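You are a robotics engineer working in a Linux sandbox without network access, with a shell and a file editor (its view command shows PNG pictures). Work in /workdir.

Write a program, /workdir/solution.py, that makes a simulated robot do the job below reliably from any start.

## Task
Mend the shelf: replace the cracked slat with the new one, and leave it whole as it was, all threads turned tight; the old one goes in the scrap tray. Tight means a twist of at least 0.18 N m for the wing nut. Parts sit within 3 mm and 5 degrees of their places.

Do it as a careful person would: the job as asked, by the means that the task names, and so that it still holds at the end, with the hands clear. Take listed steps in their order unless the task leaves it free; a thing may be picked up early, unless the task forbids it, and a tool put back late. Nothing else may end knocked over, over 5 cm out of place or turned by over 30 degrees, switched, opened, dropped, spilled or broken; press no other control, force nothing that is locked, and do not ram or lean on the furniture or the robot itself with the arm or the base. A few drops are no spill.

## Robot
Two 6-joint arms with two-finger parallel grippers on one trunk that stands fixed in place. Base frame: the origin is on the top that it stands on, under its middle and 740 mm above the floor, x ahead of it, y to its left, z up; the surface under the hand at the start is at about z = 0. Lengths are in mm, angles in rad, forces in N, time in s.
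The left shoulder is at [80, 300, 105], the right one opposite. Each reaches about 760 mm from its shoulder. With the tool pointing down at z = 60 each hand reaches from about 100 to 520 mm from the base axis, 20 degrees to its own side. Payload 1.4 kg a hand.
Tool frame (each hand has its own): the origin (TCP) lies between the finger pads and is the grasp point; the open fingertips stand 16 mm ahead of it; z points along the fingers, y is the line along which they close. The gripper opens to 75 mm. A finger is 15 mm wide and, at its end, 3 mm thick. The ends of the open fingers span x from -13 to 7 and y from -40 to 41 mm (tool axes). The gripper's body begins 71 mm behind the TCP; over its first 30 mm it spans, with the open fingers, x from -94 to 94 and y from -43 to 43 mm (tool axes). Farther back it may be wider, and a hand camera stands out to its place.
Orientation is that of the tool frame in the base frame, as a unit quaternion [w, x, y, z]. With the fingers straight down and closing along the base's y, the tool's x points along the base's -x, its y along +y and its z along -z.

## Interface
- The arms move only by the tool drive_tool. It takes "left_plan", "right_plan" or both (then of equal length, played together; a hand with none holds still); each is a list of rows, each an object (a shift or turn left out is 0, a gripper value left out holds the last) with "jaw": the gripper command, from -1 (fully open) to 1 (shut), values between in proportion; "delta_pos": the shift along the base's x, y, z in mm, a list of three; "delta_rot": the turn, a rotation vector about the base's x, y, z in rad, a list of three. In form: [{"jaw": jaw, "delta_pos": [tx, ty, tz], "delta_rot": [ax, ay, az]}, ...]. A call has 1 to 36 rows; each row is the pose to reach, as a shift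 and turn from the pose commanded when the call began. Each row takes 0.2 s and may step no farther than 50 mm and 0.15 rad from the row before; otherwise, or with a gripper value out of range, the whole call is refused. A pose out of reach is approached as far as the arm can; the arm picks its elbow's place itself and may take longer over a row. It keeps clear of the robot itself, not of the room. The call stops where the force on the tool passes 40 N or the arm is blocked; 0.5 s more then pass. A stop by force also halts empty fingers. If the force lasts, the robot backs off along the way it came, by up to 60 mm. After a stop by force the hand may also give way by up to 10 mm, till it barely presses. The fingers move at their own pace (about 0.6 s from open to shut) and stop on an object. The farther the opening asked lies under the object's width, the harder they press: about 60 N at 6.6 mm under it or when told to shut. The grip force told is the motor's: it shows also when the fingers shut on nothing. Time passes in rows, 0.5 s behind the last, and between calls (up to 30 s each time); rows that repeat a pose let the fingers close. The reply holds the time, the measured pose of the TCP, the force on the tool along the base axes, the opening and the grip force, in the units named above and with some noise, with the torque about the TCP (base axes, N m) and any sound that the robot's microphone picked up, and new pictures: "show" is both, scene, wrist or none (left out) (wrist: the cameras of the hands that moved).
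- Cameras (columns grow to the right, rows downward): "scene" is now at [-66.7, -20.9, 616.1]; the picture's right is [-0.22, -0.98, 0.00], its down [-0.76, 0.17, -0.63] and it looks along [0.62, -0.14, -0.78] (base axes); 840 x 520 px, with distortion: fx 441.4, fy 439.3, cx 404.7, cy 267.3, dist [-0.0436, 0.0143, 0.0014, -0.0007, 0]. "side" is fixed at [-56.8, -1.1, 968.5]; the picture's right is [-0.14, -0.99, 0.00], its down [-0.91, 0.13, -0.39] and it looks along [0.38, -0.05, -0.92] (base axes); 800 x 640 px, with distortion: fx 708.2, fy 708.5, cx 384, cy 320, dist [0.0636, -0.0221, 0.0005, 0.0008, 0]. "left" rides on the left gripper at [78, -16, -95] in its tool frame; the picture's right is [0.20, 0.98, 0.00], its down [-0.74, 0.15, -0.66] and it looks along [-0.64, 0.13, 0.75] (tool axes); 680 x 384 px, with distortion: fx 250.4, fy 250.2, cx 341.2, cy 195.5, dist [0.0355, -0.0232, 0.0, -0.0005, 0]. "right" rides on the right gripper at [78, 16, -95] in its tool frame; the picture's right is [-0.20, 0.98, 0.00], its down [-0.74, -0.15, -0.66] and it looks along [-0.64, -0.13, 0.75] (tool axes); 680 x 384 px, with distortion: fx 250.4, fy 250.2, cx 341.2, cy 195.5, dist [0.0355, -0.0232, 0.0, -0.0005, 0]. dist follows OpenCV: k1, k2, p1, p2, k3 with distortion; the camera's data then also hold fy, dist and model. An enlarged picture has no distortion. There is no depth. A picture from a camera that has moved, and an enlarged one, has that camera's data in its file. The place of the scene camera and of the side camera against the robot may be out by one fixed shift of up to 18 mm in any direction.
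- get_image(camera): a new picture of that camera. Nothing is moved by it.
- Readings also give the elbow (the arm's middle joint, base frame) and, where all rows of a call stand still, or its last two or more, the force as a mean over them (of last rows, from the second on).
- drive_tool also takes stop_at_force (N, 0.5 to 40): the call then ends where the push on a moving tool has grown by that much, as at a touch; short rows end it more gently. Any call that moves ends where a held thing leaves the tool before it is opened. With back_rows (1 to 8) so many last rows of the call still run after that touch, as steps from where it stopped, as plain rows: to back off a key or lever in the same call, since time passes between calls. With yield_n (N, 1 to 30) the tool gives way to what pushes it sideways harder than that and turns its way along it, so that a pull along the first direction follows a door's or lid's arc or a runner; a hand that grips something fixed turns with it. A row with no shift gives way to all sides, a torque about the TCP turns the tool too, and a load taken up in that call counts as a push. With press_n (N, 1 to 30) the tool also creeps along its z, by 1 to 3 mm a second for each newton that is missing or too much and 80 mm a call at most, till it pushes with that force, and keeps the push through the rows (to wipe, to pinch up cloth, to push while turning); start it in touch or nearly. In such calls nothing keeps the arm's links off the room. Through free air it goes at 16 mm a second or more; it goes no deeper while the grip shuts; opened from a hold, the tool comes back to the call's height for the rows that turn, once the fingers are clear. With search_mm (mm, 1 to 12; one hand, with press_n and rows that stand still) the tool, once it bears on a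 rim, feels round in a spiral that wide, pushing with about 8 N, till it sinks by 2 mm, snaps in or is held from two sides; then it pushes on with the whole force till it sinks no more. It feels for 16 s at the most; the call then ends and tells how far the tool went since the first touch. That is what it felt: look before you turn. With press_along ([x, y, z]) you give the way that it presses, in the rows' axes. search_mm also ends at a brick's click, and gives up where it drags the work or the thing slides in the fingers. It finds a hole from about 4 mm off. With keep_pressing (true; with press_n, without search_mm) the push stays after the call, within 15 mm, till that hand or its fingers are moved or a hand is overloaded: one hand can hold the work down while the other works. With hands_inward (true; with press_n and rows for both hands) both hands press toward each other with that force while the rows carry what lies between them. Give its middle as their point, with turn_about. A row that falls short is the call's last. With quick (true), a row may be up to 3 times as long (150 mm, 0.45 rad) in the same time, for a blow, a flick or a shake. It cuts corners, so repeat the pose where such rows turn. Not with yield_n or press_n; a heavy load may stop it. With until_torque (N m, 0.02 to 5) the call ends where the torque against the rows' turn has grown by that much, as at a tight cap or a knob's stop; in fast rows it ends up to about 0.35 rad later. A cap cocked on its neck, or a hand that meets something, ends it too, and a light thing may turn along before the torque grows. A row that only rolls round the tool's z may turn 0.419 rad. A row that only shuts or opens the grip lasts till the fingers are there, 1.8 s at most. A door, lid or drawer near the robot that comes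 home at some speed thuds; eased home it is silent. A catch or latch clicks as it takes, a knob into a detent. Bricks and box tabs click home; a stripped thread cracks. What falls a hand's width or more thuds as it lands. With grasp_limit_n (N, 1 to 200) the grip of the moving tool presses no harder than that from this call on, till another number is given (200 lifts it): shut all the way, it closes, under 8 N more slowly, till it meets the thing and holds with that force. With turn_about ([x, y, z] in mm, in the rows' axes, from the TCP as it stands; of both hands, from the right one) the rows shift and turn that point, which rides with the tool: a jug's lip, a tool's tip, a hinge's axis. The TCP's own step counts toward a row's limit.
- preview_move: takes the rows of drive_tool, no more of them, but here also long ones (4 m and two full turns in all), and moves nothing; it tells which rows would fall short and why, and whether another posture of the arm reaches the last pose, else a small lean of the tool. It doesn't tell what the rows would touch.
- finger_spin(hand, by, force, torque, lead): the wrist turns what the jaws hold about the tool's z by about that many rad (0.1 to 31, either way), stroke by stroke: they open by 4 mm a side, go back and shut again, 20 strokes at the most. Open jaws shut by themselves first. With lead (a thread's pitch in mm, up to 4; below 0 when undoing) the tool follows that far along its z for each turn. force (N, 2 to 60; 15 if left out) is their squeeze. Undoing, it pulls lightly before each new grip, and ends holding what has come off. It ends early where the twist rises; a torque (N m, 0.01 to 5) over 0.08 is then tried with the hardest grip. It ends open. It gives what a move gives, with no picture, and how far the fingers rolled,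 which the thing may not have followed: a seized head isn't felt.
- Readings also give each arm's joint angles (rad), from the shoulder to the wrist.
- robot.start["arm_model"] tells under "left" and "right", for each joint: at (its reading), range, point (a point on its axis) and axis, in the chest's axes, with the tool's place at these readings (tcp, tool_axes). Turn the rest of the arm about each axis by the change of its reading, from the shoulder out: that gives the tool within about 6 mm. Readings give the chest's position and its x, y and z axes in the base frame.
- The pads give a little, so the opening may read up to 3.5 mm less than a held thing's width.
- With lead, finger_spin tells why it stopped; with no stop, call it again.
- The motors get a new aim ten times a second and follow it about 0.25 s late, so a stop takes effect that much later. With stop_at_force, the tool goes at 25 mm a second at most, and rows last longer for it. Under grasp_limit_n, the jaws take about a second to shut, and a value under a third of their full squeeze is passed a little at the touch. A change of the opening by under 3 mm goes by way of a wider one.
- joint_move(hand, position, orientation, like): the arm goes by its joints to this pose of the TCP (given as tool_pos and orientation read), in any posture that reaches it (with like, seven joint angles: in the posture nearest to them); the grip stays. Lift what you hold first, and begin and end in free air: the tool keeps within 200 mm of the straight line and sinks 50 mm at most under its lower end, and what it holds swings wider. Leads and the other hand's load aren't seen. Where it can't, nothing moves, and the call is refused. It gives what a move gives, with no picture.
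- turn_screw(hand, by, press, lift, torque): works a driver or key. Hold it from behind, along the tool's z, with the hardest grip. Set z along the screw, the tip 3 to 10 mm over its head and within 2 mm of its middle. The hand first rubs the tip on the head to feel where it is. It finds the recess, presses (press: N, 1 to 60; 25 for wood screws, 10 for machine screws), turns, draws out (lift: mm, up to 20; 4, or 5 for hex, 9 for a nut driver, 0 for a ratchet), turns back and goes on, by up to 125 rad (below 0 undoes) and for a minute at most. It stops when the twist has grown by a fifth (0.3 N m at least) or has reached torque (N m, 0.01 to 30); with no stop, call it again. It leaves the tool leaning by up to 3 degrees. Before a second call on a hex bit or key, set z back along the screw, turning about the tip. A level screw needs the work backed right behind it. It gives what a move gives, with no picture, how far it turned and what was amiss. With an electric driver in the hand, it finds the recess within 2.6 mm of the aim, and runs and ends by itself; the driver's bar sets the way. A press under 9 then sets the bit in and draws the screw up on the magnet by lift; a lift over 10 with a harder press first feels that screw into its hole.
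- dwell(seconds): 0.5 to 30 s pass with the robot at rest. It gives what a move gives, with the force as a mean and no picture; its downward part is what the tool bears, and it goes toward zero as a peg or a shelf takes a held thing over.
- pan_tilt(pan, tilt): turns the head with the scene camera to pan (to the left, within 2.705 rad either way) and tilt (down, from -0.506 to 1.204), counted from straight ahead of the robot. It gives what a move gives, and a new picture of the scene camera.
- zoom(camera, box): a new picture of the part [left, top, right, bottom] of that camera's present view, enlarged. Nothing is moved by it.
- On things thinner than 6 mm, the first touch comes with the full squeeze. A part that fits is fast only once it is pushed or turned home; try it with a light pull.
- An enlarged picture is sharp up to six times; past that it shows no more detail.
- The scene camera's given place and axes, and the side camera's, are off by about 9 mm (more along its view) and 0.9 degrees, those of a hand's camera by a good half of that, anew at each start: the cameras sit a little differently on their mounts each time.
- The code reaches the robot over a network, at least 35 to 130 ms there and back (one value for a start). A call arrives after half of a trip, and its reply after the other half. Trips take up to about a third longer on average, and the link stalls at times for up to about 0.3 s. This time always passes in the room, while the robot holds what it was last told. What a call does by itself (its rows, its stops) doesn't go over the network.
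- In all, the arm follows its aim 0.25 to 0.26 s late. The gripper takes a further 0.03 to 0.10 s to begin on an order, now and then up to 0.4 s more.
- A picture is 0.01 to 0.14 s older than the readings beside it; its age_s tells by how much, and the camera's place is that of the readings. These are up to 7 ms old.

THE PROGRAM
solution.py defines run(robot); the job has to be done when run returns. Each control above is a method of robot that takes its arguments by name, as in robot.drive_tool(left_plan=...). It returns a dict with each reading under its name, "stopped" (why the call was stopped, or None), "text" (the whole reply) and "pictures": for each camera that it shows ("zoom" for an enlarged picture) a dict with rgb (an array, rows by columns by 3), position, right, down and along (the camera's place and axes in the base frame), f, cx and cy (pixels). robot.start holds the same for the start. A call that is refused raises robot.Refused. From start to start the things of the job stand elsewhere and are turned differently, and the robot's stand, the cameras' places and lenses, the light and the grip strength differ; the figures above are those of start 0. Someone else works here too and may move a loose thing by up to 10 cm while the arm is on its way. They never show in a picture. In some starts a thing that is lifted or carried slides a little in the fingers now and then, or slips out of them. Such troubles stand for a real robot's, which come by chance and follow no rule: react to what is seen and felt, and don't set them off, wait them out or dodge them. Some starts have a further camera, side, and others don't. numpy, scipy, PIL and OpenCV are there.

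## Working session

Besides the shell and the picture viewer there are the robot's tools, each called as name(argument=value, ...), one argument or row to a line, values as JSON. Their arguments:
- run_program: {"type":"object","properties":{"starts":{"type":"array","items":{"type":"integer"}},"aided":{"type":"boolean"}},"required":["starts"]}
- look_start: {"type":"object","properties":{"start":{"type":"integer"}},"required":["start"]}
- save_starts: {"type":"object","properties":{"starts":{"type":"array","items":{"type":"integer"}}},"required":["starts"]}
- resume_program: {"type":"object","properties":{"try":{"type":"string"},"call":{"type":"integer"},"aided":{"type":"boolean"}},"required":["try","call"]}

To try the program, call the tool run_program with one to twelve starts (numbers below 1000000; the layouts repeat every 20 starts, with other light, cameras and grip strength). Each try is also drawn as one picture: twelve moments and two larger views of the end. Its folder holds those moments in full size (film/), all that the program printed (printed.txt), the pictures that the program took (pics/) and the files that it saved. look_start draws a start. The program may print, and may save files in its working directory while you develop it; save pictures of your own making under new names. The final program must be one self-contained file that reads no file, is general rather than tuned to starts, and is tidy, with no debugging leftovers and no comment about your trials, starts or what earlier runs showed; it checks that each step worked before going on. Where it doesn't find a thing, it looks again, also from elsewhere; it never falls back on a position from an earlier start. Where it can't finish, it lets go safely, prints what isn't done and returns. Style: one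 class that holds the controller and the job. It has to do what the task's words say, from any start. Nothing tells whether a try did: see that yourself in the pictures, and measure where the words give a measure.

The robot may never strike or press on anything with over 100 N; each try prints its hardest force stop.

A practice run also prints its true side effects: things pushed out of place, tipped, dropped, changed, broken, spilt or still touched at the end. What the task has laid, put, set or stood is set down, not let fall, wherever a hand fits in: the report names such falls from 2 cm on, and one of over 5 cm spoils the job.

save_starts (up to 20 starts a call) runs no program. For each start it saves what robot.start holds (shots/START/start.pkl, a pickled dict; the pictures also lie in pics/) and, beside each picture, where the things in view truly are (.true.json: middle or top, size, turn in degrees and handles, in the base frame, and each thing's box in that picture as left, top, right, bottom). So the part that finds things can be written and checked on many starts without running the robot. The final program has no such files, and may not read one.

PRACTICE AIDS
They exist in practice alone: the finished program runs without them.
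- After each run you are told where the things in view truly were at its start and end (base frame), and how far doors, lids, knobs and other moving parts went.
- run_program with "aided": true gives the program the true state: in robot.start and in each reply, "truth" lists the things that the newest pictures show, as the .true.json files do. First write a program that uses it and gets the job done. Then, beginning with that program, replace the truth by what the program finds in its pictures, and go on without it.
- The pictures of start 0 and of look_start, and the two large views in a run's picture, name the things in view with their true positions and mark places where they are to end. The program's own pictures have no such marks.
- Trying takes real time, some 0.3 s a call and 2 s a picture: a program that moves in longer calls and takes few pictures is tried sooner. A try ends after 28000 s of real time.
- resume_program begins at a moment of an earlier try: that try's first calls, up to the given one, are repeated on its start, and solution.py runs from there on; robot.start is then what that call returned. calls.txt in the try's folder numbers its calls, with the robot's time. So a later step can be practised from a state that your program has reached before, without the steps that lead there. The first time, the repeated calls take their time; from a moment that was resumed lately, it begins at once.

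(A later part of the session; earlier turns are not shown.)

run_program(
  starts=[173,176,177,178,179,180,181,182,183,184,185,186],
  aided=true,
)

```text
start 173: the program ran to its end; ended at 2067 s after 828 calls; force stops 1, the hardest at 40 N; side effects: none; picture: runs/025_start173/film.png
truly, at the start (base frame, mm): slat middle [378.0, 52.0, 26.0], turned -90.0 degrees; slat middle [378.0, -14.0, 26.0], turned -90.0 degrees; slat middle [260.0, -314.0, 6.0], turned 104.0 degrees; slat middle [378.0, -146.0, 26.0], turned -90.0 degrees; holding batten middle [284.0, -47.0, 39.0], turned -90.0 degrees; spacer collar middle [284.0, -47.0, 50.0], turned -90.0 degrees; holding batten middle [472.0, -47.0, 39.0], turned -90.0 degrees; spacer collar middle [472.0, -47.0, 50.0], turned -90.0 degrees; wing nut middle [284.0, -47.0, 64.0], turned -90.0 degrees; wing nut middle [472.0, -47.0, 64.0], turned -90.0 degrees; cracked slat middle [378.0, -80.0, 26.0], turned -90.0 degrees; scrap top [383.0, 333.0, 4.0], turned -90.0 degrees; scrap tray middle [383.0, 333.0, 18.0], turned -90.0 degrees; shelf frame middle [378.0, -47.0, 32.0], turned -90.0 degrees; leaflet middle [629.0, -65.0, 133.0], turned -90.0 degrees
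truly, at the end (base frame, mm): slat middle [378.0, 52.0, 26.0], turned -90.0 degrees; slat middle [378.0, -14.0, 26.0], turned -90.0 degrees; slat middle [377.0, -80.0, 26.0], turned 90.0 degrees; slat middle [377.0, -146.0, 26.0], turned -90.0 degrees; holding batten middle [284.0, -48.0, 39.0], turned -90.0 degrees; spacer collar middle [284.0, -47.0, 50.0], turned -91.0 degrees; holding batten middle [472.0, -47.0, 39.0], turned -90.0 degrees; spacer collar middle [472.0, -47.0, 50.0], turned -136.0 degrees; wing nut middle [283.0, -47.0, 64.0], turned -124.0 degrees; wing nut middle [471.0, -47.0, 64.0], turned -5.0 degrees; cracked slat middle [379.0, 334.0, 10.0], turned -90.0 degrees; scrap top [383.0, 333.0, 4.0], turned -90.0 degrees; scrap tray middle [383.0, 333.0, 18.0], turned -90.0 degrees; shelf frame middle [377.0, -47.0, 32.0], turned -90.0 degrees
Looking again: the collar is not where it was.
The shelf is mended.

start 176: the program ran to its end; ended at 2238 s after 933 calls; force stops 0; side effects: none; picture: runs/025_start176/film.png
truly, at the start (base frame, mm): slat middle [378.0, 52.0, 26.0], turned -90.0 degrees; slat middle [378.0, -14.0, 26.0], turned -90.0 degrees; slat middle [424.0, -301.0, 6.0], turned 94.0 degrees; slat middle [378.0, -146.0, 26.0], turned -90.0 degrees; holding batten middle [284.0, -47.0, 39.0], turned -90.0 degrees; spacer collar middle [284.0, -47.0, 50.0], turned -90.0 degrees; holding batten middle [472.0, -47.0, 39.0], turned -90.0 degrees; spacer collar middle [472.0, -47.0, 50.0], turned -90.0 degrees; wing nut middle [284.0, -47.0, 64.0], turned -90.0 degrees; wing nut middle [472.0, -47.0, 64.0], turned -90.0 degrees; cracked slat middle [378.0, -80.0, 26.0], turned -90.0 degrees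; scrap top [383.0, 333.0, 4.0], turned -90.0 degrees; scrap tray middle [383.0, 333.0, 18.0], turned -90.0 degrees; shelf frame middle [378.0, -47.0, 32.0], turned -90.0 degrees; leaflet middle [631.0, 32.0, 133.0], turned -86.0 degrees
truly, at the end (base frame, mm): slat middle [378.0, 52.0, 26.0], turned -90.0 degrees; slat middle [378.0, -13.0, 26.0], turned -90.0 degrees; slat middle [377.0, -79.0, 26.0], turned 90.0 degrees; slat middle [377.0, -145.0, 26.0], turned -90.0 degrees; holding batten middle [284.0, -46.0, 39.0], turned -90.0 degrees; spacer collar middle [284.0, -46.0, 50.0], turned -94.0 degrees; holding batten middle [471.0, -46.0, 39.0], turned -90.0 degrees; spacer collar middle [471.0, -46.0, 50.0], turned -113.0 degrees; wing nut middle [283.0, -46.0, 64.0], turned 7.0 degrees; wing nut middle [471.0, -47.0, 64.0], turned -18.0 degrees; cracked slat middle [380.0, 337.0, 10.0], turned -90.0 degrees; scrap top [383.0, 333.0, 4.0], turned -90.0 degrees; scrap tray middle [383.0, 333.0, 18.0], turned -90.0 degrees; shelf frame middle [377.0, -46.0, 32.0], turned -90.0 degrees; leaflet middle [631.0, 32.0, 133.0], turned -86.0 degrees
The shelf is mended.

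start 177: the program ran to its end; ended at 2172 s after 903 calls; force stops 0; side effects: none; picture: runs/025_start177/film.png
truly, at the start (base frame, mm): slat middle [378.0, 52.0, 26.0], turned -90.0 degrees; slat middle [378.0, -14.0, 26.0], turned -90.0 degrees; slat middle [374.0, -403.0, 6.0], turned 141.0 degrees; slat middle [378.0, -146.0, 26.0], turned -90.0 degrees; holding batten middle [284.0, -47.0, 39.0], turned -90.0 degrees; spacer collar middle [284.0, -47.0, 50.0], turned -90.0 degrees; holding batten middle [472.0, -47.0, 39.0], turned -90.0 degrees; spacer collar middle [472.0, -47.0, 50.0], turned -90.0 degrees; wing nut middle [284.0, -47.0, 64.0], turned -90.0 degrees; wing nut middle [472.0, -47.0, 64.0], turned -90.0 degrees; cracked slat middle [378.0, -80.0, 26.0], turned -90.0 degrees; scrap top [383.0, 333.0, 4.0], turned -90.0 degrees; scrap tray middle [383.0, 333.0, 18.0], turned -90.0 degrees; shelf frame middle [378.0, -47.0, 32.0], turned -90.0 degrees; leaflet middle [636.0, -80.0, 133.0], turned -94.0 degrees
truly, at the end (base frame, mm): slat middle [378.0, 52.0, 26.0], turned -90.0 degrees; slat middle [378.0, -14.0, 26.0], turned -90.0 degrees; slat middle [378.0, -80.0, 26.0], turned 90.0 degrees; slat middle [377.0, -146.0, 26.0], turned -90.0 degrees; holding batten middle [284.0, -47.0, 39.0], turned -90.0 degrees; spacer collar middle [284.0, -47.0, 50.0], turned -91.0 degrees; holding batten middle [471.0, -46.0, 39.0], turned -90.0 degrees; spacer collar middle [472.0, -47.0, 50.0], turned -90.0 degrees; wing nut middle [283.0, -47.0, 64.0], turned 2.0 degrees; wing nut middle [471.0, -47.0, 64.0], turned -156.0 degrees; cracked slat middle [380.0, 334.0, 10.0], turned -89.0 degrees; scrap top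 [383.0, 333.0, 4.0], turned -90.0 degrees; scrap tray middle [383.0, 333.0, 18.0], turned -90.0 degrees; shelf frame middle [377.0, -47.0, 32.0], turned -90.0 degrees
Looking again: the fingers missed the wing nut.
The shelf is mended.

start 178: the program ran to its end; ended at 2261 s after 923 calls; force stops 0; side effects: none; picture: runs/025_start178/film.png
truly, at the start (base frame, mm): slat middle [378.0, 102.0, 26.0], turned -90.0 degrees; slat middle [378.0, 36.0, 26.0], turned -90.0 degrees; slat middle [259.0, -246.0, 6.0], turned 58.0 degrees; slat middle [378.0, -96.0, 26.0], turned -90.0 degrees; holding batten middle [284.0, 3.0, 39.0], turned -90.0 degrees; spacer collar middle [284.0, 3.0, 50.0], turned -90.0 degrees; holding batten middle [472.0, 3.0, 39.0], turned -90.0 degrees; spacer collar middle [472.0, 3.0, 50.0], turned -90.0 degrees; wing nut middle [284.0, 3.0, 64.0], turned -90.0 degrees; wing nut middle [472.0, 3.0, 64.0], turned -90.0 degrees; cracked slat middle [378.0, -30.0, 26.0], turned -90.0 degrees; scrap top [383.0, 383.0, 4.0], turned -90.0 degrees; scrap tray middle [383.0, 383.0, 18.0], turned -90.0 degrees; leaflet middle [626.0, -84.0, 133.0], turned -88.0 degrees; shelf frame middle [378.0, 3.0, 32.0], turned -90.0 degrees
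truly, at the end (base frame, mm): slat middle [378.0, 102.0, 26.0], turned -90.0 degrees; slat middle [378.0, 37.0, 26.0], turned -90.0 degrees; slat middle [378.0, -29.0, 26.0], turned 90.0 degrees; slat middle [377.0, -95.0, 26.0], turned -90.0 degrees; holding batten middle [284.0, 4.0, 39.0], turned -90.0 degrees; spacer collar middle [284.0, 4.0, 50.0], turned -91.0 degrees; holding batten middle [472.0, 4.0, 39.0], turned -90.0 degrees; spacer collar middle [472.0, 4.0, 50.0], turned -91.0 degrees; wing nut middle [283.0, 4.0, 64.0], turned -163.0 degrees; wing nut middle [471.0, 3.0, 64.0], turned -89.0 degrees; cracked slat middle [380.0, 383.0, 10.0], turned -90.0 degrees; scrap top [383.0, 383.0, 4.0], turned -90.0 degrees; scrap tray middle [383.0, 383.0, 18.0], turned -90.0 degrees; leaflet middle [626.0, -84.0, 133.0], turned -88.0 degrees; shelf frame middle [377.0, 4.0, 32.0], turned -90.0 degrees
The shelf is mended.

start 179: the program ran to its end; ended at 2063 s after 814 calls; force stops 0; side effects: none; picture: runs/025_start179/film.png
truly, at the start (base frame, mm): slat middle [378.0, 2.0, 26.0], turned -90.0 degrees; slat middle [378.0, -64.0, 26.0], turned -90.0 degrees; slat middle [465.0, -400.0, 6.0], turned 90.0 degrees; slat middle [378.0, -196.0, 26.0], turned -90.0 degrees; holding batten middle [284.0, -97.0, 39.0], turned -90.0 degrees; spacer collar middle [284.0, -97.0, 50.0], turned -90.0 degrees; holding batten middle [472.0, -97.0, 39.0], turned -90.0 degrees; spacer collar middle [472.0, -97.0, 50.0], turned -90.0 degrees; wing nut middle [284.0, -97.0, 64.0], turned -90.0 degrees; wing nut middle [472.0, -97.0, 64.0], turned -90.0 degrees; cracked slat middle [378.0, -130.0, 26.0], turned -90.0 degrees; scrap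 top [383.0, 283.0, 4.0], turned -90.0 degrees; scrap tray middle [383.0, 283.0, 18.0], turned -90.0 degrees; shelf frame middle [378.0, -97.0, 32.0], turned -90.0 degrees; leaflet middle [643.0, -77.0, 133.0], turned -92.0 degrees
truly, at the end (base frame, mm): slat middle [378.0, 2.0, 26.0], turned -90.0 degrees; slat middle [378.0, -64.0, 26.0], turned -90.0 degrees; slat middle [378.0, -130.0, 26.0], turned 90.0 degrees; slat middle [378.0, -196.0, 26.0], turned -90.0 degrees; holding batten middle [283.0, -96.0, 39.0], turned -90.0 degrees; spacer collar middle [283.0, -96.0, 50.0], turned -89.0 degrees; holding batten middle [472.0, -95.0, 39.0], turned -90.0 degrees; spacer collar middle [471.0, -96.0, 50.0], turned -128.0 degrees; wing nut middle [283.0, -96.0, 64.0], turned 7.0 degrees; wing nut middle [471.0, -96.0, 64.0], turned -16.0 degrees; cracked slat middle [387.0, 287.0, 10.0], turned -90.0 degrees; scrap top [383.0, 281.0, 4.0], turned -90.0 degrees; scrap tray middle [383.0, 281.0, 18.0], turned -90.0 degrees; shelf frame middle [377.0, -96.0, 32.0], turned -90.0 degrees
Looking again: the collar slipped out of the fingers.
The shelf is mended.

start 180: the program ran to its end; ended at 1968 s after 706 calls; force stops 0; side effects: none; picture: runs/025_start180/film.png
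truly, at the start (base frame, mm): slat middle [328.0, 2.0, 26.0], turned -90.0 degrees; slat middle [328.0, -64.0, 26.0], turned -90.0 degrees; slat middle [286.0, -353.0, 6.0], turned 105.0 degrees; slat middle [328.0, -196.0, 26.0], turned -90.0 degrees; holding batten middle [234.0, -97.0, 39.0], turned -90.0 degrees; spacer collar middle [234.0, -97.0, 50.0], turned -90.0 degrees; holding batten middle [422.0, -97.0, 39.0], turned -90.0 degrees; spacer collar middle [422.0, -97.0, 50.0], turned -90.0 degrees; wing nut middle [234.0, -97.0, 64.0], turned -90.0 degrees; wing nut middle [422.0, -97.0, 64.0], turned -90.0 degrees; cracked slat middle [328.0, -130.0, 26.0], turned -90.0 degrees; scrap top [333.0, 283.0, 4.0], turned -90.0 degrees; scrap tray middle [333.0, 283.0, 18.0], turned -90.0 degrees; shelf frame middle [328.0, -97.0, 32.0], turned -90.0 degrees; leaflet middle [585.0, -69.0, 133.0], turned -92.0 degrees
truly, at the end (base frame, mm): slat middle [327.0, 3.0, 26.0], turned -90.0 degrees; slat middle [327.0, -63.0, 26.0], turned -90.0 degrees; slat middle [327.0, -129.0, 26.0], turned 90.0 degrees; slat middle [327.0, -195.0, 26.0], turned -90.0 degrees; holding batten middle [234.0, -96.0, 39.0], turned -90.0 degrees; spacer collar middle [234.0, -96.0, 50.0], turned -90.0 degrees; holding batten middle [421.0, -95.0, 39.0], turned -90.0 degrees; spacer collar middle [421.0, -95.0, 50.0], turned -87.0 degrees; wing nut middle [233.0, -96.0, 64.0], turned 8.0 degrees; wing nut middle [421.0, -96.0, 64.0], turned 17.0 degrees; cracked slat middle [333.0, 285.0, 10.0], turned -90.0 degrees; scrap top [333.0, 283.0, 4.0], turned -90.0 degrees; scrap tray middle [333.0, 283.0, 18.0], turned -90.0 degrees; shelf frame middle [327.0, -96.0, 32.0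], turned -90.0 degrees; leaflet middle [585.0, -69.0, 133.0], turned -92.0 degrees
Looking again: the batten slipped out of the fingers.
The shelf is mended.

start 181: the program ran to its end; ended at 2175 s after 864 calls; force stops 1, the hardest at 40 N; side effects: none; picture: runs/025_start181/film.png
truly, at the start (base frame, mm): slat middle [328.0, 102.0, 26.0], turned -90.0 degrees; slat middle [328.0, 36.0, 26.0], turned -90.0 degrees; slat middle [349.0, -345.0, 6.0], turned 162.0 degrees; slat middle [328.0, -96.0, 26.0], turned -90.0 degrees; holding batten middle [234.0, 3.0, 39.0], turned -90.0 degrees; spacer collar middle [234.0, 3.0, 50.0], turned -90.0 degrees; holding batten middle [422.0, 3.0, 39.0], turned -90.0 degrees; spacer collar middle [422.0, 3.0, 50.0], turned -90.0 degrees; wing nut middle [234.0, 3.0, 64.0], turned -90.0 degrees; wing nut middle [422.0, 3.0, 64.0], turned -90.0 degrees; cracked slat middle [328.0, -30.0, 26.0], turned -90.0 degrees; scrap top [333.0, 383.0, 4.0], turned -90.0 degrees; scrap tray middle [333.0, 383.0, 18.0], turned -90.0 degrees; shelf frame middle [328.0, 3.0, 32.0], turned -90.0 degrees; leaflet middle [584.0, -6.0, 133.0], turned -90.0 degrees
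truly, at the end (base frame, mm): slat middle [328.0, 101.0, 26.0], turned -90.0 degrees; slat middle [327.0, 35.0, 26.0], turned -90.0 degrees; slat middle [327.0, -30.0, 26.0], turned 90.0 degrees; slat middle [327.0, -96.0, 26.0], turned -90.0 degrees; holding batten middle [234.0, 2.0, 39.0], turned -90.0 degrees; spacer collar middle [234.0, 2.0, 50.0], turned -90.0 degrees; holding batten middle [422.0, 3.0, 39.0], turned -90.0 degrees; spacer collar middle [421.0, 3.0, 50.0], turned -84.0 degrees; wing nut middle [233.0, 2.0, 64.0], turned -127.0 degrees; wing nut middle [421.0, 2.0, 64.0], turned -1.0 degrees; cracked slat middle [336.0, 380.0, 10.0], turned -90.0 degrees; scrap top [333.0, 383.0, 4.0], turned -90.0 degrees; scrap tray middle [333.0, 383.0, 18.0], turned -90.0 degrees; shelf frame middle [327.0, 2.0, 32.0], turned -90.0 degrees
Looking again: the collar is not where it was.
The shelf is mended.

start 182: the program ran to its end; ended at 2179 s after 809 calls; force stops 0; side effects: none; picture: runs/025_start182/film.png
truly, at the start (base frame, mm): slat middle [378.0, -48.0, 26.0], turned -90.0 degrees; slat middle [378.0, -114.0, 26.0], turned -90.0 degrees; slat middle [196.0, -429.0, 6.0], turned 102.0 degrees; slat middle [378.0, -246.0, 26.0], turned -90.0 degrees; holding batten middle [284.0, -147.0, 39.0], turned -90.0 degrees; spacer collar middle [284.0, -147.0, 50.0], turned -90.0 degrees; holding batten middle [472.0, -147.0, 39.0], turned -90.0 degrees; spacer collar middle [472.0, -147.0, 50.0], turned -90.0 degrees; wing nut middle [284.0, -147.0, 64.0], turned -90.0 degrees; wing nut middle [472.0, -147.0, 64.0], turned -90.0 degrees; cracked slat middle [378.0, -180.0, 26.0], turned -90.0 degrees; scrap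 top [383.0, 233.0, 4.0], turned -90.0 degrees; scrap tray middle [383.0, 233.0, 18.0], turned -90.0 degrees; shelf frame middle [378.0, -147.0, 32.0], turned -90.0 degrees; leaflet middle [629.0, -156.0, 133.0], turned -95.0 degrees
truly, at the end (base frame, mm): slat middle [378.0, -48.0, 26.0], turned -90.0 degrees; slat middle [378.0, -114.0, 26.0], turned -90.0 degrees; slat middle [377.0, -180.0, 26.0], turned 90.0 degrees; slat middle [377.0, -246.0, 26.0], turned -90.0 degrees; holding batten middle [284.0, -147.0, 39.0], turned -90.0 degrees; spacer collar middle [284.0, -147.0, 50.0], turned -90.0 degrees; holding batten middle [472.0, -147.0, 39.0], turned -90.0 degrees; spacer collar middle [472.0, -146.0, 50.0], turned -90.0 degrees; wing nut middle [283.0, -147.0, 64.0], turned 5.0 degrees; wing nut middle [471.0, -147.0, 64.0], turned -11.0 degrees; cracked slat middle [384.0, 242.0, 10.0], turned -90.0 degrees; scrap top [383.0, 233.0, 4.0], turned -90.0 degrees; scrap tray middle [383.0, 233.0, 18.0], turned -90.0 degrees; shelf frame middle [377.0, -147.0, 32.0], turned -90.0 degrees
Looking again: the cracked slat slipped out of the fingers.
Looking again: the cracked slat slipped out of the fingers.
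The shelf is mended.

start 183: the program ran to its end; ended at 2076 s after 801 calls; force stops 0; side effects: none; picture: runs/025_start183/film.png
truly, at the start (base frame, mm): slat middle [378.0, 52.0, 26.0], turned -90.0 degrees; slat middle [378.0, -14.0, 26.0], turned -90.0 degrees; slat middle [384.0, -401.0, 6.0], turned 37.0 degrees; slat middle [378.0, -146.0, 26.0], turned -90.0 degrees; holding batten middle [284.0, -47.0, 39.0], turned -90.0 degrees; spacer collar middle [284.0, -47.0, 50.0], turned -90.0 degrees; holding batten middle [472.0, -47.0, 39.0], turned -90.0 degrees; spacer collar middle [472.0, -47.0, 50.0], turned -90.0 degrees; wing nut middle [284.0, -47.0, 64.0], turned -90.0 degrees; wing nut middle [472.0, -47.0, 64.0], turned -90.0 degrees; cracked slat middle [378.0, -80.0, 26.0], turned -90.0 degrees; scrap top [383.0, 333.0, 4.0], turned -90.0 degrees; scrap tray middle [383.0, 333.0, 18.0], turned -90.0 degrees; shelf frame middle [378.0, -47.0, 32.0], turned -90.0 degrees; leaflet middle [624.0, -71.0, 133.0], turned -87.0 degrees
truly, at the end (base frame, mm): slat middle [377.0, 53.0, 26.0], turned -90.0 degrees; slat middle [377.0, -13.0, 26.0], turned -90.0 degrees; slat middle [377.0, -79.0, 26.0], turned 90.0 degrees; slat middle [377.0, -145.0, 26.0], turned -90.0 degrees; holding batten middle [284.0, -46.0, 39.0], turned -90.0 degrees; spacer collar middle [283.0, -46.0, 50.0], turned -95.0 degrees; holding batten middle [472.0, -45.0, 39.0], turned -90.0 degrees; spacer collar middle [471.0, -46.0, 50.0], turned -97.0 degrees; wing nut middle [283.0, -46.0, 64.0], turned -127.0 degrees; wing nut middle [471.0, -46.0, 64.0], turned -147.0 degrees; cracked slat middle [386.0, 333.0, 10.0], turned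 -90.0 degrees; scrap top [383.0, 333.0, 4.0], turned -90.0 degrees; scrap tray middle [383.0, 333.0, 18.0], turned -90.0 degrees; shelf frame middle [377.0, -46.0, 32.0], turned -90.0 degrees
The shelf is mended.

start 184: the program ran to its end; ended at 1876 s after 700 calls; force stops 0; side effects: none; picture: runs/025_start184/film.png
truly, at the start (base frame, mm): slat middle [378.0, 252.0, 26.0], turned -90.0 degrees; slat middle [378.0, 186.0, 26.0], turned -90.0 degrees; slat middle [182.0, -104.0, 6.0], turned -126.0 degrees; slat middle [378.0, 54.0, 26.0], turned -90.0 degrees; holding batten middle [284.0, 153.0, 39.0], turned -90.0 degrees; spacer collar middle [284.0, 153.0, 50.0], turned -90.0 degrees; holding batten middle [472.0, 153.0, 39.0], turned -90.0 degrees; spacer collar middle [472.0, 153.0, 50.0], turned -90.0 degrees; wing nut middle [284.0, 153.0, 64.0], turned -90.0 degrees; wing nut middle [472.0, 153.0, 64.0], turned -90.0 degrees; cracked slat middle [378.0, 120.0, 26.0], turned -90.0 degrees; scrap top [383.0, 533.0, 4.0], turned -90.0 degrees; shelf frame middle [378.0, 153.0, 32.0], turned -90.0 degrees; leaflet middle [624.0, 176.0, 133.0], turned -84.0 degrees; scrap tray middle [383.0, 533.0, 18.0], turned -90.0 degrees
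truly, at the end (base frame, mm): slat middle [379.0, 252.0, 26.0], turned -90.0 degrees; slat middle [379.0, 186.0, 26.0], turned -90.0 degrees; slat middle [378.0, 120.0, 26.0], turned -90.0 degrees; slat middle [377.0, 54.0, 26.0], turned -90.0 degrees; holding batten middle [285.0, 153.0, 39.0], turned -91.0 degrees; spacer collar middle [285.0, 154.0, 50.0], turned -91.0 degrees; holding batten middle [472.0, 153.0, 39.0], turned -91.0 degrees; spacer collar middle [472.0, 153.0, 50.0], turned -91.0 degrees; wing nut middle [284.0, 154.0, 64.0], turned 98.0 degrees; wing nut middle [472.0, 153.0, 64.0], turned -147.0 degrees; cracked slat middle [377.0, 532.0, 10.0], turned -90.0 degrees; scrap top [383.0, 533.0, 4.0], turned -90.0 degrees; scrap tray middle [383.0, 533.0, 18.0], turned -90.0 degrees; shelf frame middle [378.0, 153.0, 32.0], turned -90.0 degrees
The shelf is mended.

start 185: the program ran to its end; ended at 2074 s after 775 calls; force stops 0; side effects: none; picture: runs/025_start185/film.png
truly, at the start (base frame, mm): slat middle [378.0, -48.0, 26.0], turned -90.0 degrees; slat middle [378.0, -114.0, 26.0], turned -90.0 degrees; slat middle [469.0, -493.0, 6.0], turned 158.0 degrees; slat middle [378.0, -246.0, 26.0], turned -90.0 degrees; holding batten middle [284.0, -147.0, 39.0], turned -90.0 degrees; spacer collar middle [284.0, -147.0, 50.0], turned -90.0 degrees; holding batten middle [472.0, -147.0, 39.0], turned -90.0 degrees; spacer collar middle [472.0, -147.0, 50.0], turned -90.0 degrees; wing nut middle [284.0, -147.0, 64.0], turned -90.0 degrees; wing nut middle [472.0, -147.0, 64.0], turned -90.0 degrees; cracked slat middle [378.0, -180.0, 26.0], turned -90.0 degrees; scrap top [383.0, 233.0, 4.0], turned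 -90.0 degrees; scrap tray middle [383.0, 233.0, 18.0], turned -90.0 degrees; shelf frame middle [378.0, -147.0, 32.0], turned -90.0 degrees; leaflet middle [628.0, -90.0, 133.0], turned -86.0 degrees
truly, at the end (base frame, mm): slat middle [378.0, -47.0, 26.0], turned -90.0 degrees; slat middle [377.0, -113.0, 26.0], turned -90.0 degrees; slat middle [377.0, -179.0, 26.0], turned 90.0 degrees; slat middle [377.0, -245.0, 26.0], turned -90.0 degrees; holding batten middle [284.0, -146.0, 39.0], turned -90.0 degrees; spacer collar middle [284.0, -147.0, 50.0], turned -130.0 degrees; holding batten middle [471.0, -146.0, 39.0], turned -90.0 degrees; spacer collar middle [472.0, -146.0, 50.0], turned -91.0 degrees; wing nut middle [283.0, -146.0, 64.0], turned 6.0 degrees; wing nut middle [471.0, -147.0, 64.0], turned -49.0 degrees; cracked slat middle [389.0, 238.0, 10.0], turned -90.0 degrees; scrap top [383.0, 233.0, 4.0], turned -90.0 degrees; scrap tray middle [383.0, 233.0, 18.0], turned -90.0 degrees; shelf frame middle [377.0, -146.0, 32.0], turned -90.0 degrees
Looking again: the collar is not where it was.
The shelf is mended.

start 186: the program ran to its end; ended at 2069 s after 796 calls; force stops 0; side effects: none; picture: runs/025_start186/film.png
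truly, at the start (base frame, mm): slat middle [278.0, 52.0, 26.0], turned -90.0 degrees; slat middle [278.0, -14.0, 26.0], turned -90.0 degrees; slat middle [251.0, -335.0, 6.0], turned -54.0 degrees; slat middle [278.0, -146.0, 26.0], turned -90.0 degrees; holding batten middle [184.0, -47.0, 39.0], turned -90.0 degrees; spacer collar middle [184.0, -47.0, 50.0], turned -90.0 degrees; holding batten middle [372.0, -47.0, 39.0], turned -90.0 degrees; spacer collar middle [372.0, -47.0, 50.0], turned -90.0 degrees; wing nut middle [184.0, -47.0, 64.0], turned -90.0 degrees; wing nut middle [372.0, -47.0, 64.0], turned -90.0 degrees; cracked slat middle [278.0, -80.0, 26.0], turned -90.0 degrees; scrap top [283.0, 333.0, 4.0], turned -90.0 degrees; scrap tray middle [283.0, 333.0, 18.0], turned -90.0 degrees; leaflet middle [520.0, -128.0, 133.0], turned -95.0 degrees; shelf frame middle [278.0, -47.0, 32.0], turned -90.0 degrees
truly, at the end (base frame, mm): slat middle [278.0, 52.0, 26.0], turned -90.0 degrees; slat middle [278.0, -14.0, 26.0], turned -90.0 degrees; slat middle [277.0, -80.0, 26.0], turned -90.0 degrees; slat middle [277.0, -146.0, 26.0], turned -90.0 degrees; holding batten middle [184.0, -48.0, 39.0], turned -90.0 degrees; spacer collar middle [183.0, -47.0, 50.0], turned -90.0 degrees; holding batten middle [372.0, -47.0, 39.0], turned -90.0 degrees; spacer collar middle [372.0, -47.0, 50.0], turned -90.0 degrees; wing nut middle [183.0, -47.0, 64.0], turned -138.0 degrees; wing nut middle [371.0, -48.0, 64.0], turned 7.0 degrees; cracked slat middle [287.0, 332.0, 10.0], turned -90.0 degrees; scrap top [283.0, 333.0, 4.0], turned -90.0 degrees; scrap tray middle [283.0, 333.0, 18.0], turned -90.0 degrees; leaflet middle [520.0, -128.0, 133.0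], turned -95.0 degrees; shelf frame middle [277.0, -48.0, 32.0], turned -90.0 degrees
Looking again: the batten slipped out of the fingers.
The shelf is mended.
```

```bash
cd /workdir && cp dev/final_v024.py solution.py
```

```text
(no output)
```

```bash
cd /workdir && cmp solution.py dev/final_v024.py && echo same && wc -l solution.py && python -m py_compile solution.py && grep -nE 'open\(|truth|pickle|imwrite|np\.load|np\.save|^class |^def ' solution.py; for s in 173 181; do echo == $s; grep -B3 -A3 'force on the tool passed' runs/025_start$s/log.txt | cut -c1-260; done
```

```text
same
1802 solution.py
19:def rot(vector):
23:def rotvec(matrix):
27:def rot_z(angle):
31:def pose(position=(0, 0, 0), axes=np.eye(3)):
37:def apply(matrix, points):
41:def nudged(matrix, step):
46:def step_between(start, end):
50:def raised(matrix, height):
54:def yaw_of(matrix):
58:def tilt_of(matrix):
62:def levelled(matrix, height=0.0):
66:def pivoted(matrix, point, turn):
71:def wrap(angle, period=2 * np.pi):
75:def unit(vectors):
79:def spread(shift, degrees, axes=np.eye(3)):
88:def solid(corners, colour):
116:def block(xs, ys, zs, colour):
120:def drum(x, y, radius, zs, colour, sides=24):
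125:def body(shape, where, **facts):
129:def sized_body(shape, where, **facts):
135:def underside(thing, where):
139:def distance_to(things, points):
155:def frame_shape():
170:def nut_shape():
176:def finger_shape(side):
203:def cast(eye, rays, bodies):
226:def view_of(picture):
236:def project(view, points):
248:def rays_through(view, pixels):
255:def normals(view, points, tangents):
260:def blur_scale(view, point):
265:def in_picture(view, pixels, margin=3):
269:def sample(image, pixels):
274:def tint(rgb):
280:def hue(rgb):
284:def visible_edges(view, subjects, others, spacing=6.0):
312:def clearness(contrast):
317:def change_along(change, contrast):
322:def match_edges(view, pixels, across, contrast, reach):
339:def fit_edges(view, subjects, others, pivot, prior, start=np.zeros(6), reaches=(8, 5, 3, 2), spacing=6.0):
369:def search_edges(view, subjects, others, pivot, prior, tries=900):
395:def best_fit(view, subjects, others, pivot, prior, wide):
404:def fit_shape(view, shape, guess, others, prior, wide=False):
411:def ends_agree(view, part, where, others):
424:def fit_ends(view, part, fit, others, prior):
435:def grid(centre, half, cell, height):
440:def top_view(view, points, surface, others):
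447:def find_flat(view, bodies, size, region, yaws, others, cell=4.0):
476:def strange_spots(view, bodies, height):
491:def stands_out(view, thing, others, least):
501:def crack_share(view, slat, others):
522:class Setback(Exception):
526:def hand_axes(yaw, lean):
531:def holds(width, yaws, points):
536:def hand_at(point, yaw, lean):
564:def new_part(name, home):
569:def tumbled(part, where=None):
573:def rolled(batten, where, angle):
578:def squared(part, grip):
586:def leant(part, where, hand, angle):
594:def berth(on, offset, rim=0.0, slack=15.0, snug=False):
599:class ShelfMender:
1801:def run(robot):
== 173
560 1349s     fit v184 wing nut True 0.95/123 [93.6 0.5 62.1 y167.2 t0.3] true [94.  1. 61.] y168 t0
561 1357s    < jiggle None [94.3 -0.4 62.3 y167.8 t0.4] true [94.  1. 61.] y168 t0 gap 14.8 F [3.7 3.  1.4] Tz 0.02
563 1367s    < ease None [-0.4  0.8  4.9 -0.4  0.6  0.1][93.7 0.3 61.7 y32.9 t1.1] true [94.  1. 61.] y33 t0 gap 14.8 F [3.1 2.2 1.4] Tz 0.01
564 1367s     !! drive_tool stopped in row 7 (right hand): the force on the tool passed its limit at 40 N (the readings are from after the stop); the commanded pose is now the measured one []
564 1369s     < ease stopped in row 7 (right hand): the force on the tool passed its limit at 40 N (the readings are from after the stop); the commanded pose is now the measured one [ 0.9  0.2 -8.5 -0.8  1.3  3.8][94.3 0.4 62.2 y36.8 t2.5] true [95.  1. 61.] y
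565 1371s     < ease None [-0.4  0.4 -0.4  0.3 -0.3 -1.3][93.3 0.8 61.4 y31.6 t0.6] true [95.  1. 61.] y32 t0 gap 14.6 F [-2.3 -2.  -2. ] Tz 0.05
565 1371s    < lifts False [93.3 0.8 61.4 y31.6 t0.6] true [95.  1. 61.] y32 t0 gap 14.6 F [-2.3 -2.  -2. ] Tz 0.05
566 1372s   > tighten wing nut
== 181
268 709s    nut v75 True 0.89/97 [93.9 -0.2 61.1 y-138.5 t0.0] true [95. -1. 61.] y222 t0
269 711s   < grasp None [93.9 -0.2 61.1 y-138.5 t0.0] true [95. -1. 61.] y222 t0 gap 15.0 F [ 0.2 -0.9  0.2] Tz -0.02
270 715s   < twist None 136 [93.0 -1.0 61.9 y-2.6 t0.5] true [95. -1. 61.] y-3 t0 gap 15.0 F [ 1.8  1.1 -0.6] Tz -0.09
271 715s    !! drive_tool stopped in row 6 (right hand): the force on the tool passed its limit at 40 N (the readings are from after the stop); the commanded pose is now the measured one []
271 717s    < ease stopped in row 6 (right hand): the force on the tool passed its limit at 40 N (the readings are from after the stop); the commanded pose is now the measured one [ 0.5  1.3 -9.2 -0.2  0.4 -4. ][93.4 0.2 61.7 y-6.5 t1.0] true [95.  1. 61.] y-7
272 719s    < ease None [ 0.3  1.4  0.2  0.2 -0.3  1.1][93.4 0.5 62.1 y-1.4 t0.2] true [95.  1. 61.] y-2 t0 gap 15.0 F [9.2 8.6 4.9] Tz -0.03
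272 719s   < lifts False [93.4 0.5 62.1 y-1.4 t0.2] true [95.  1. 61.] y-2 t0 gap 15.0 F [9.2 8.6 4.9] Tz -0.03
275 726s    look v76 r x2.2 True 0.85/305 [-0.  -1.2  0.3 -0.1  0.   0. ]
```

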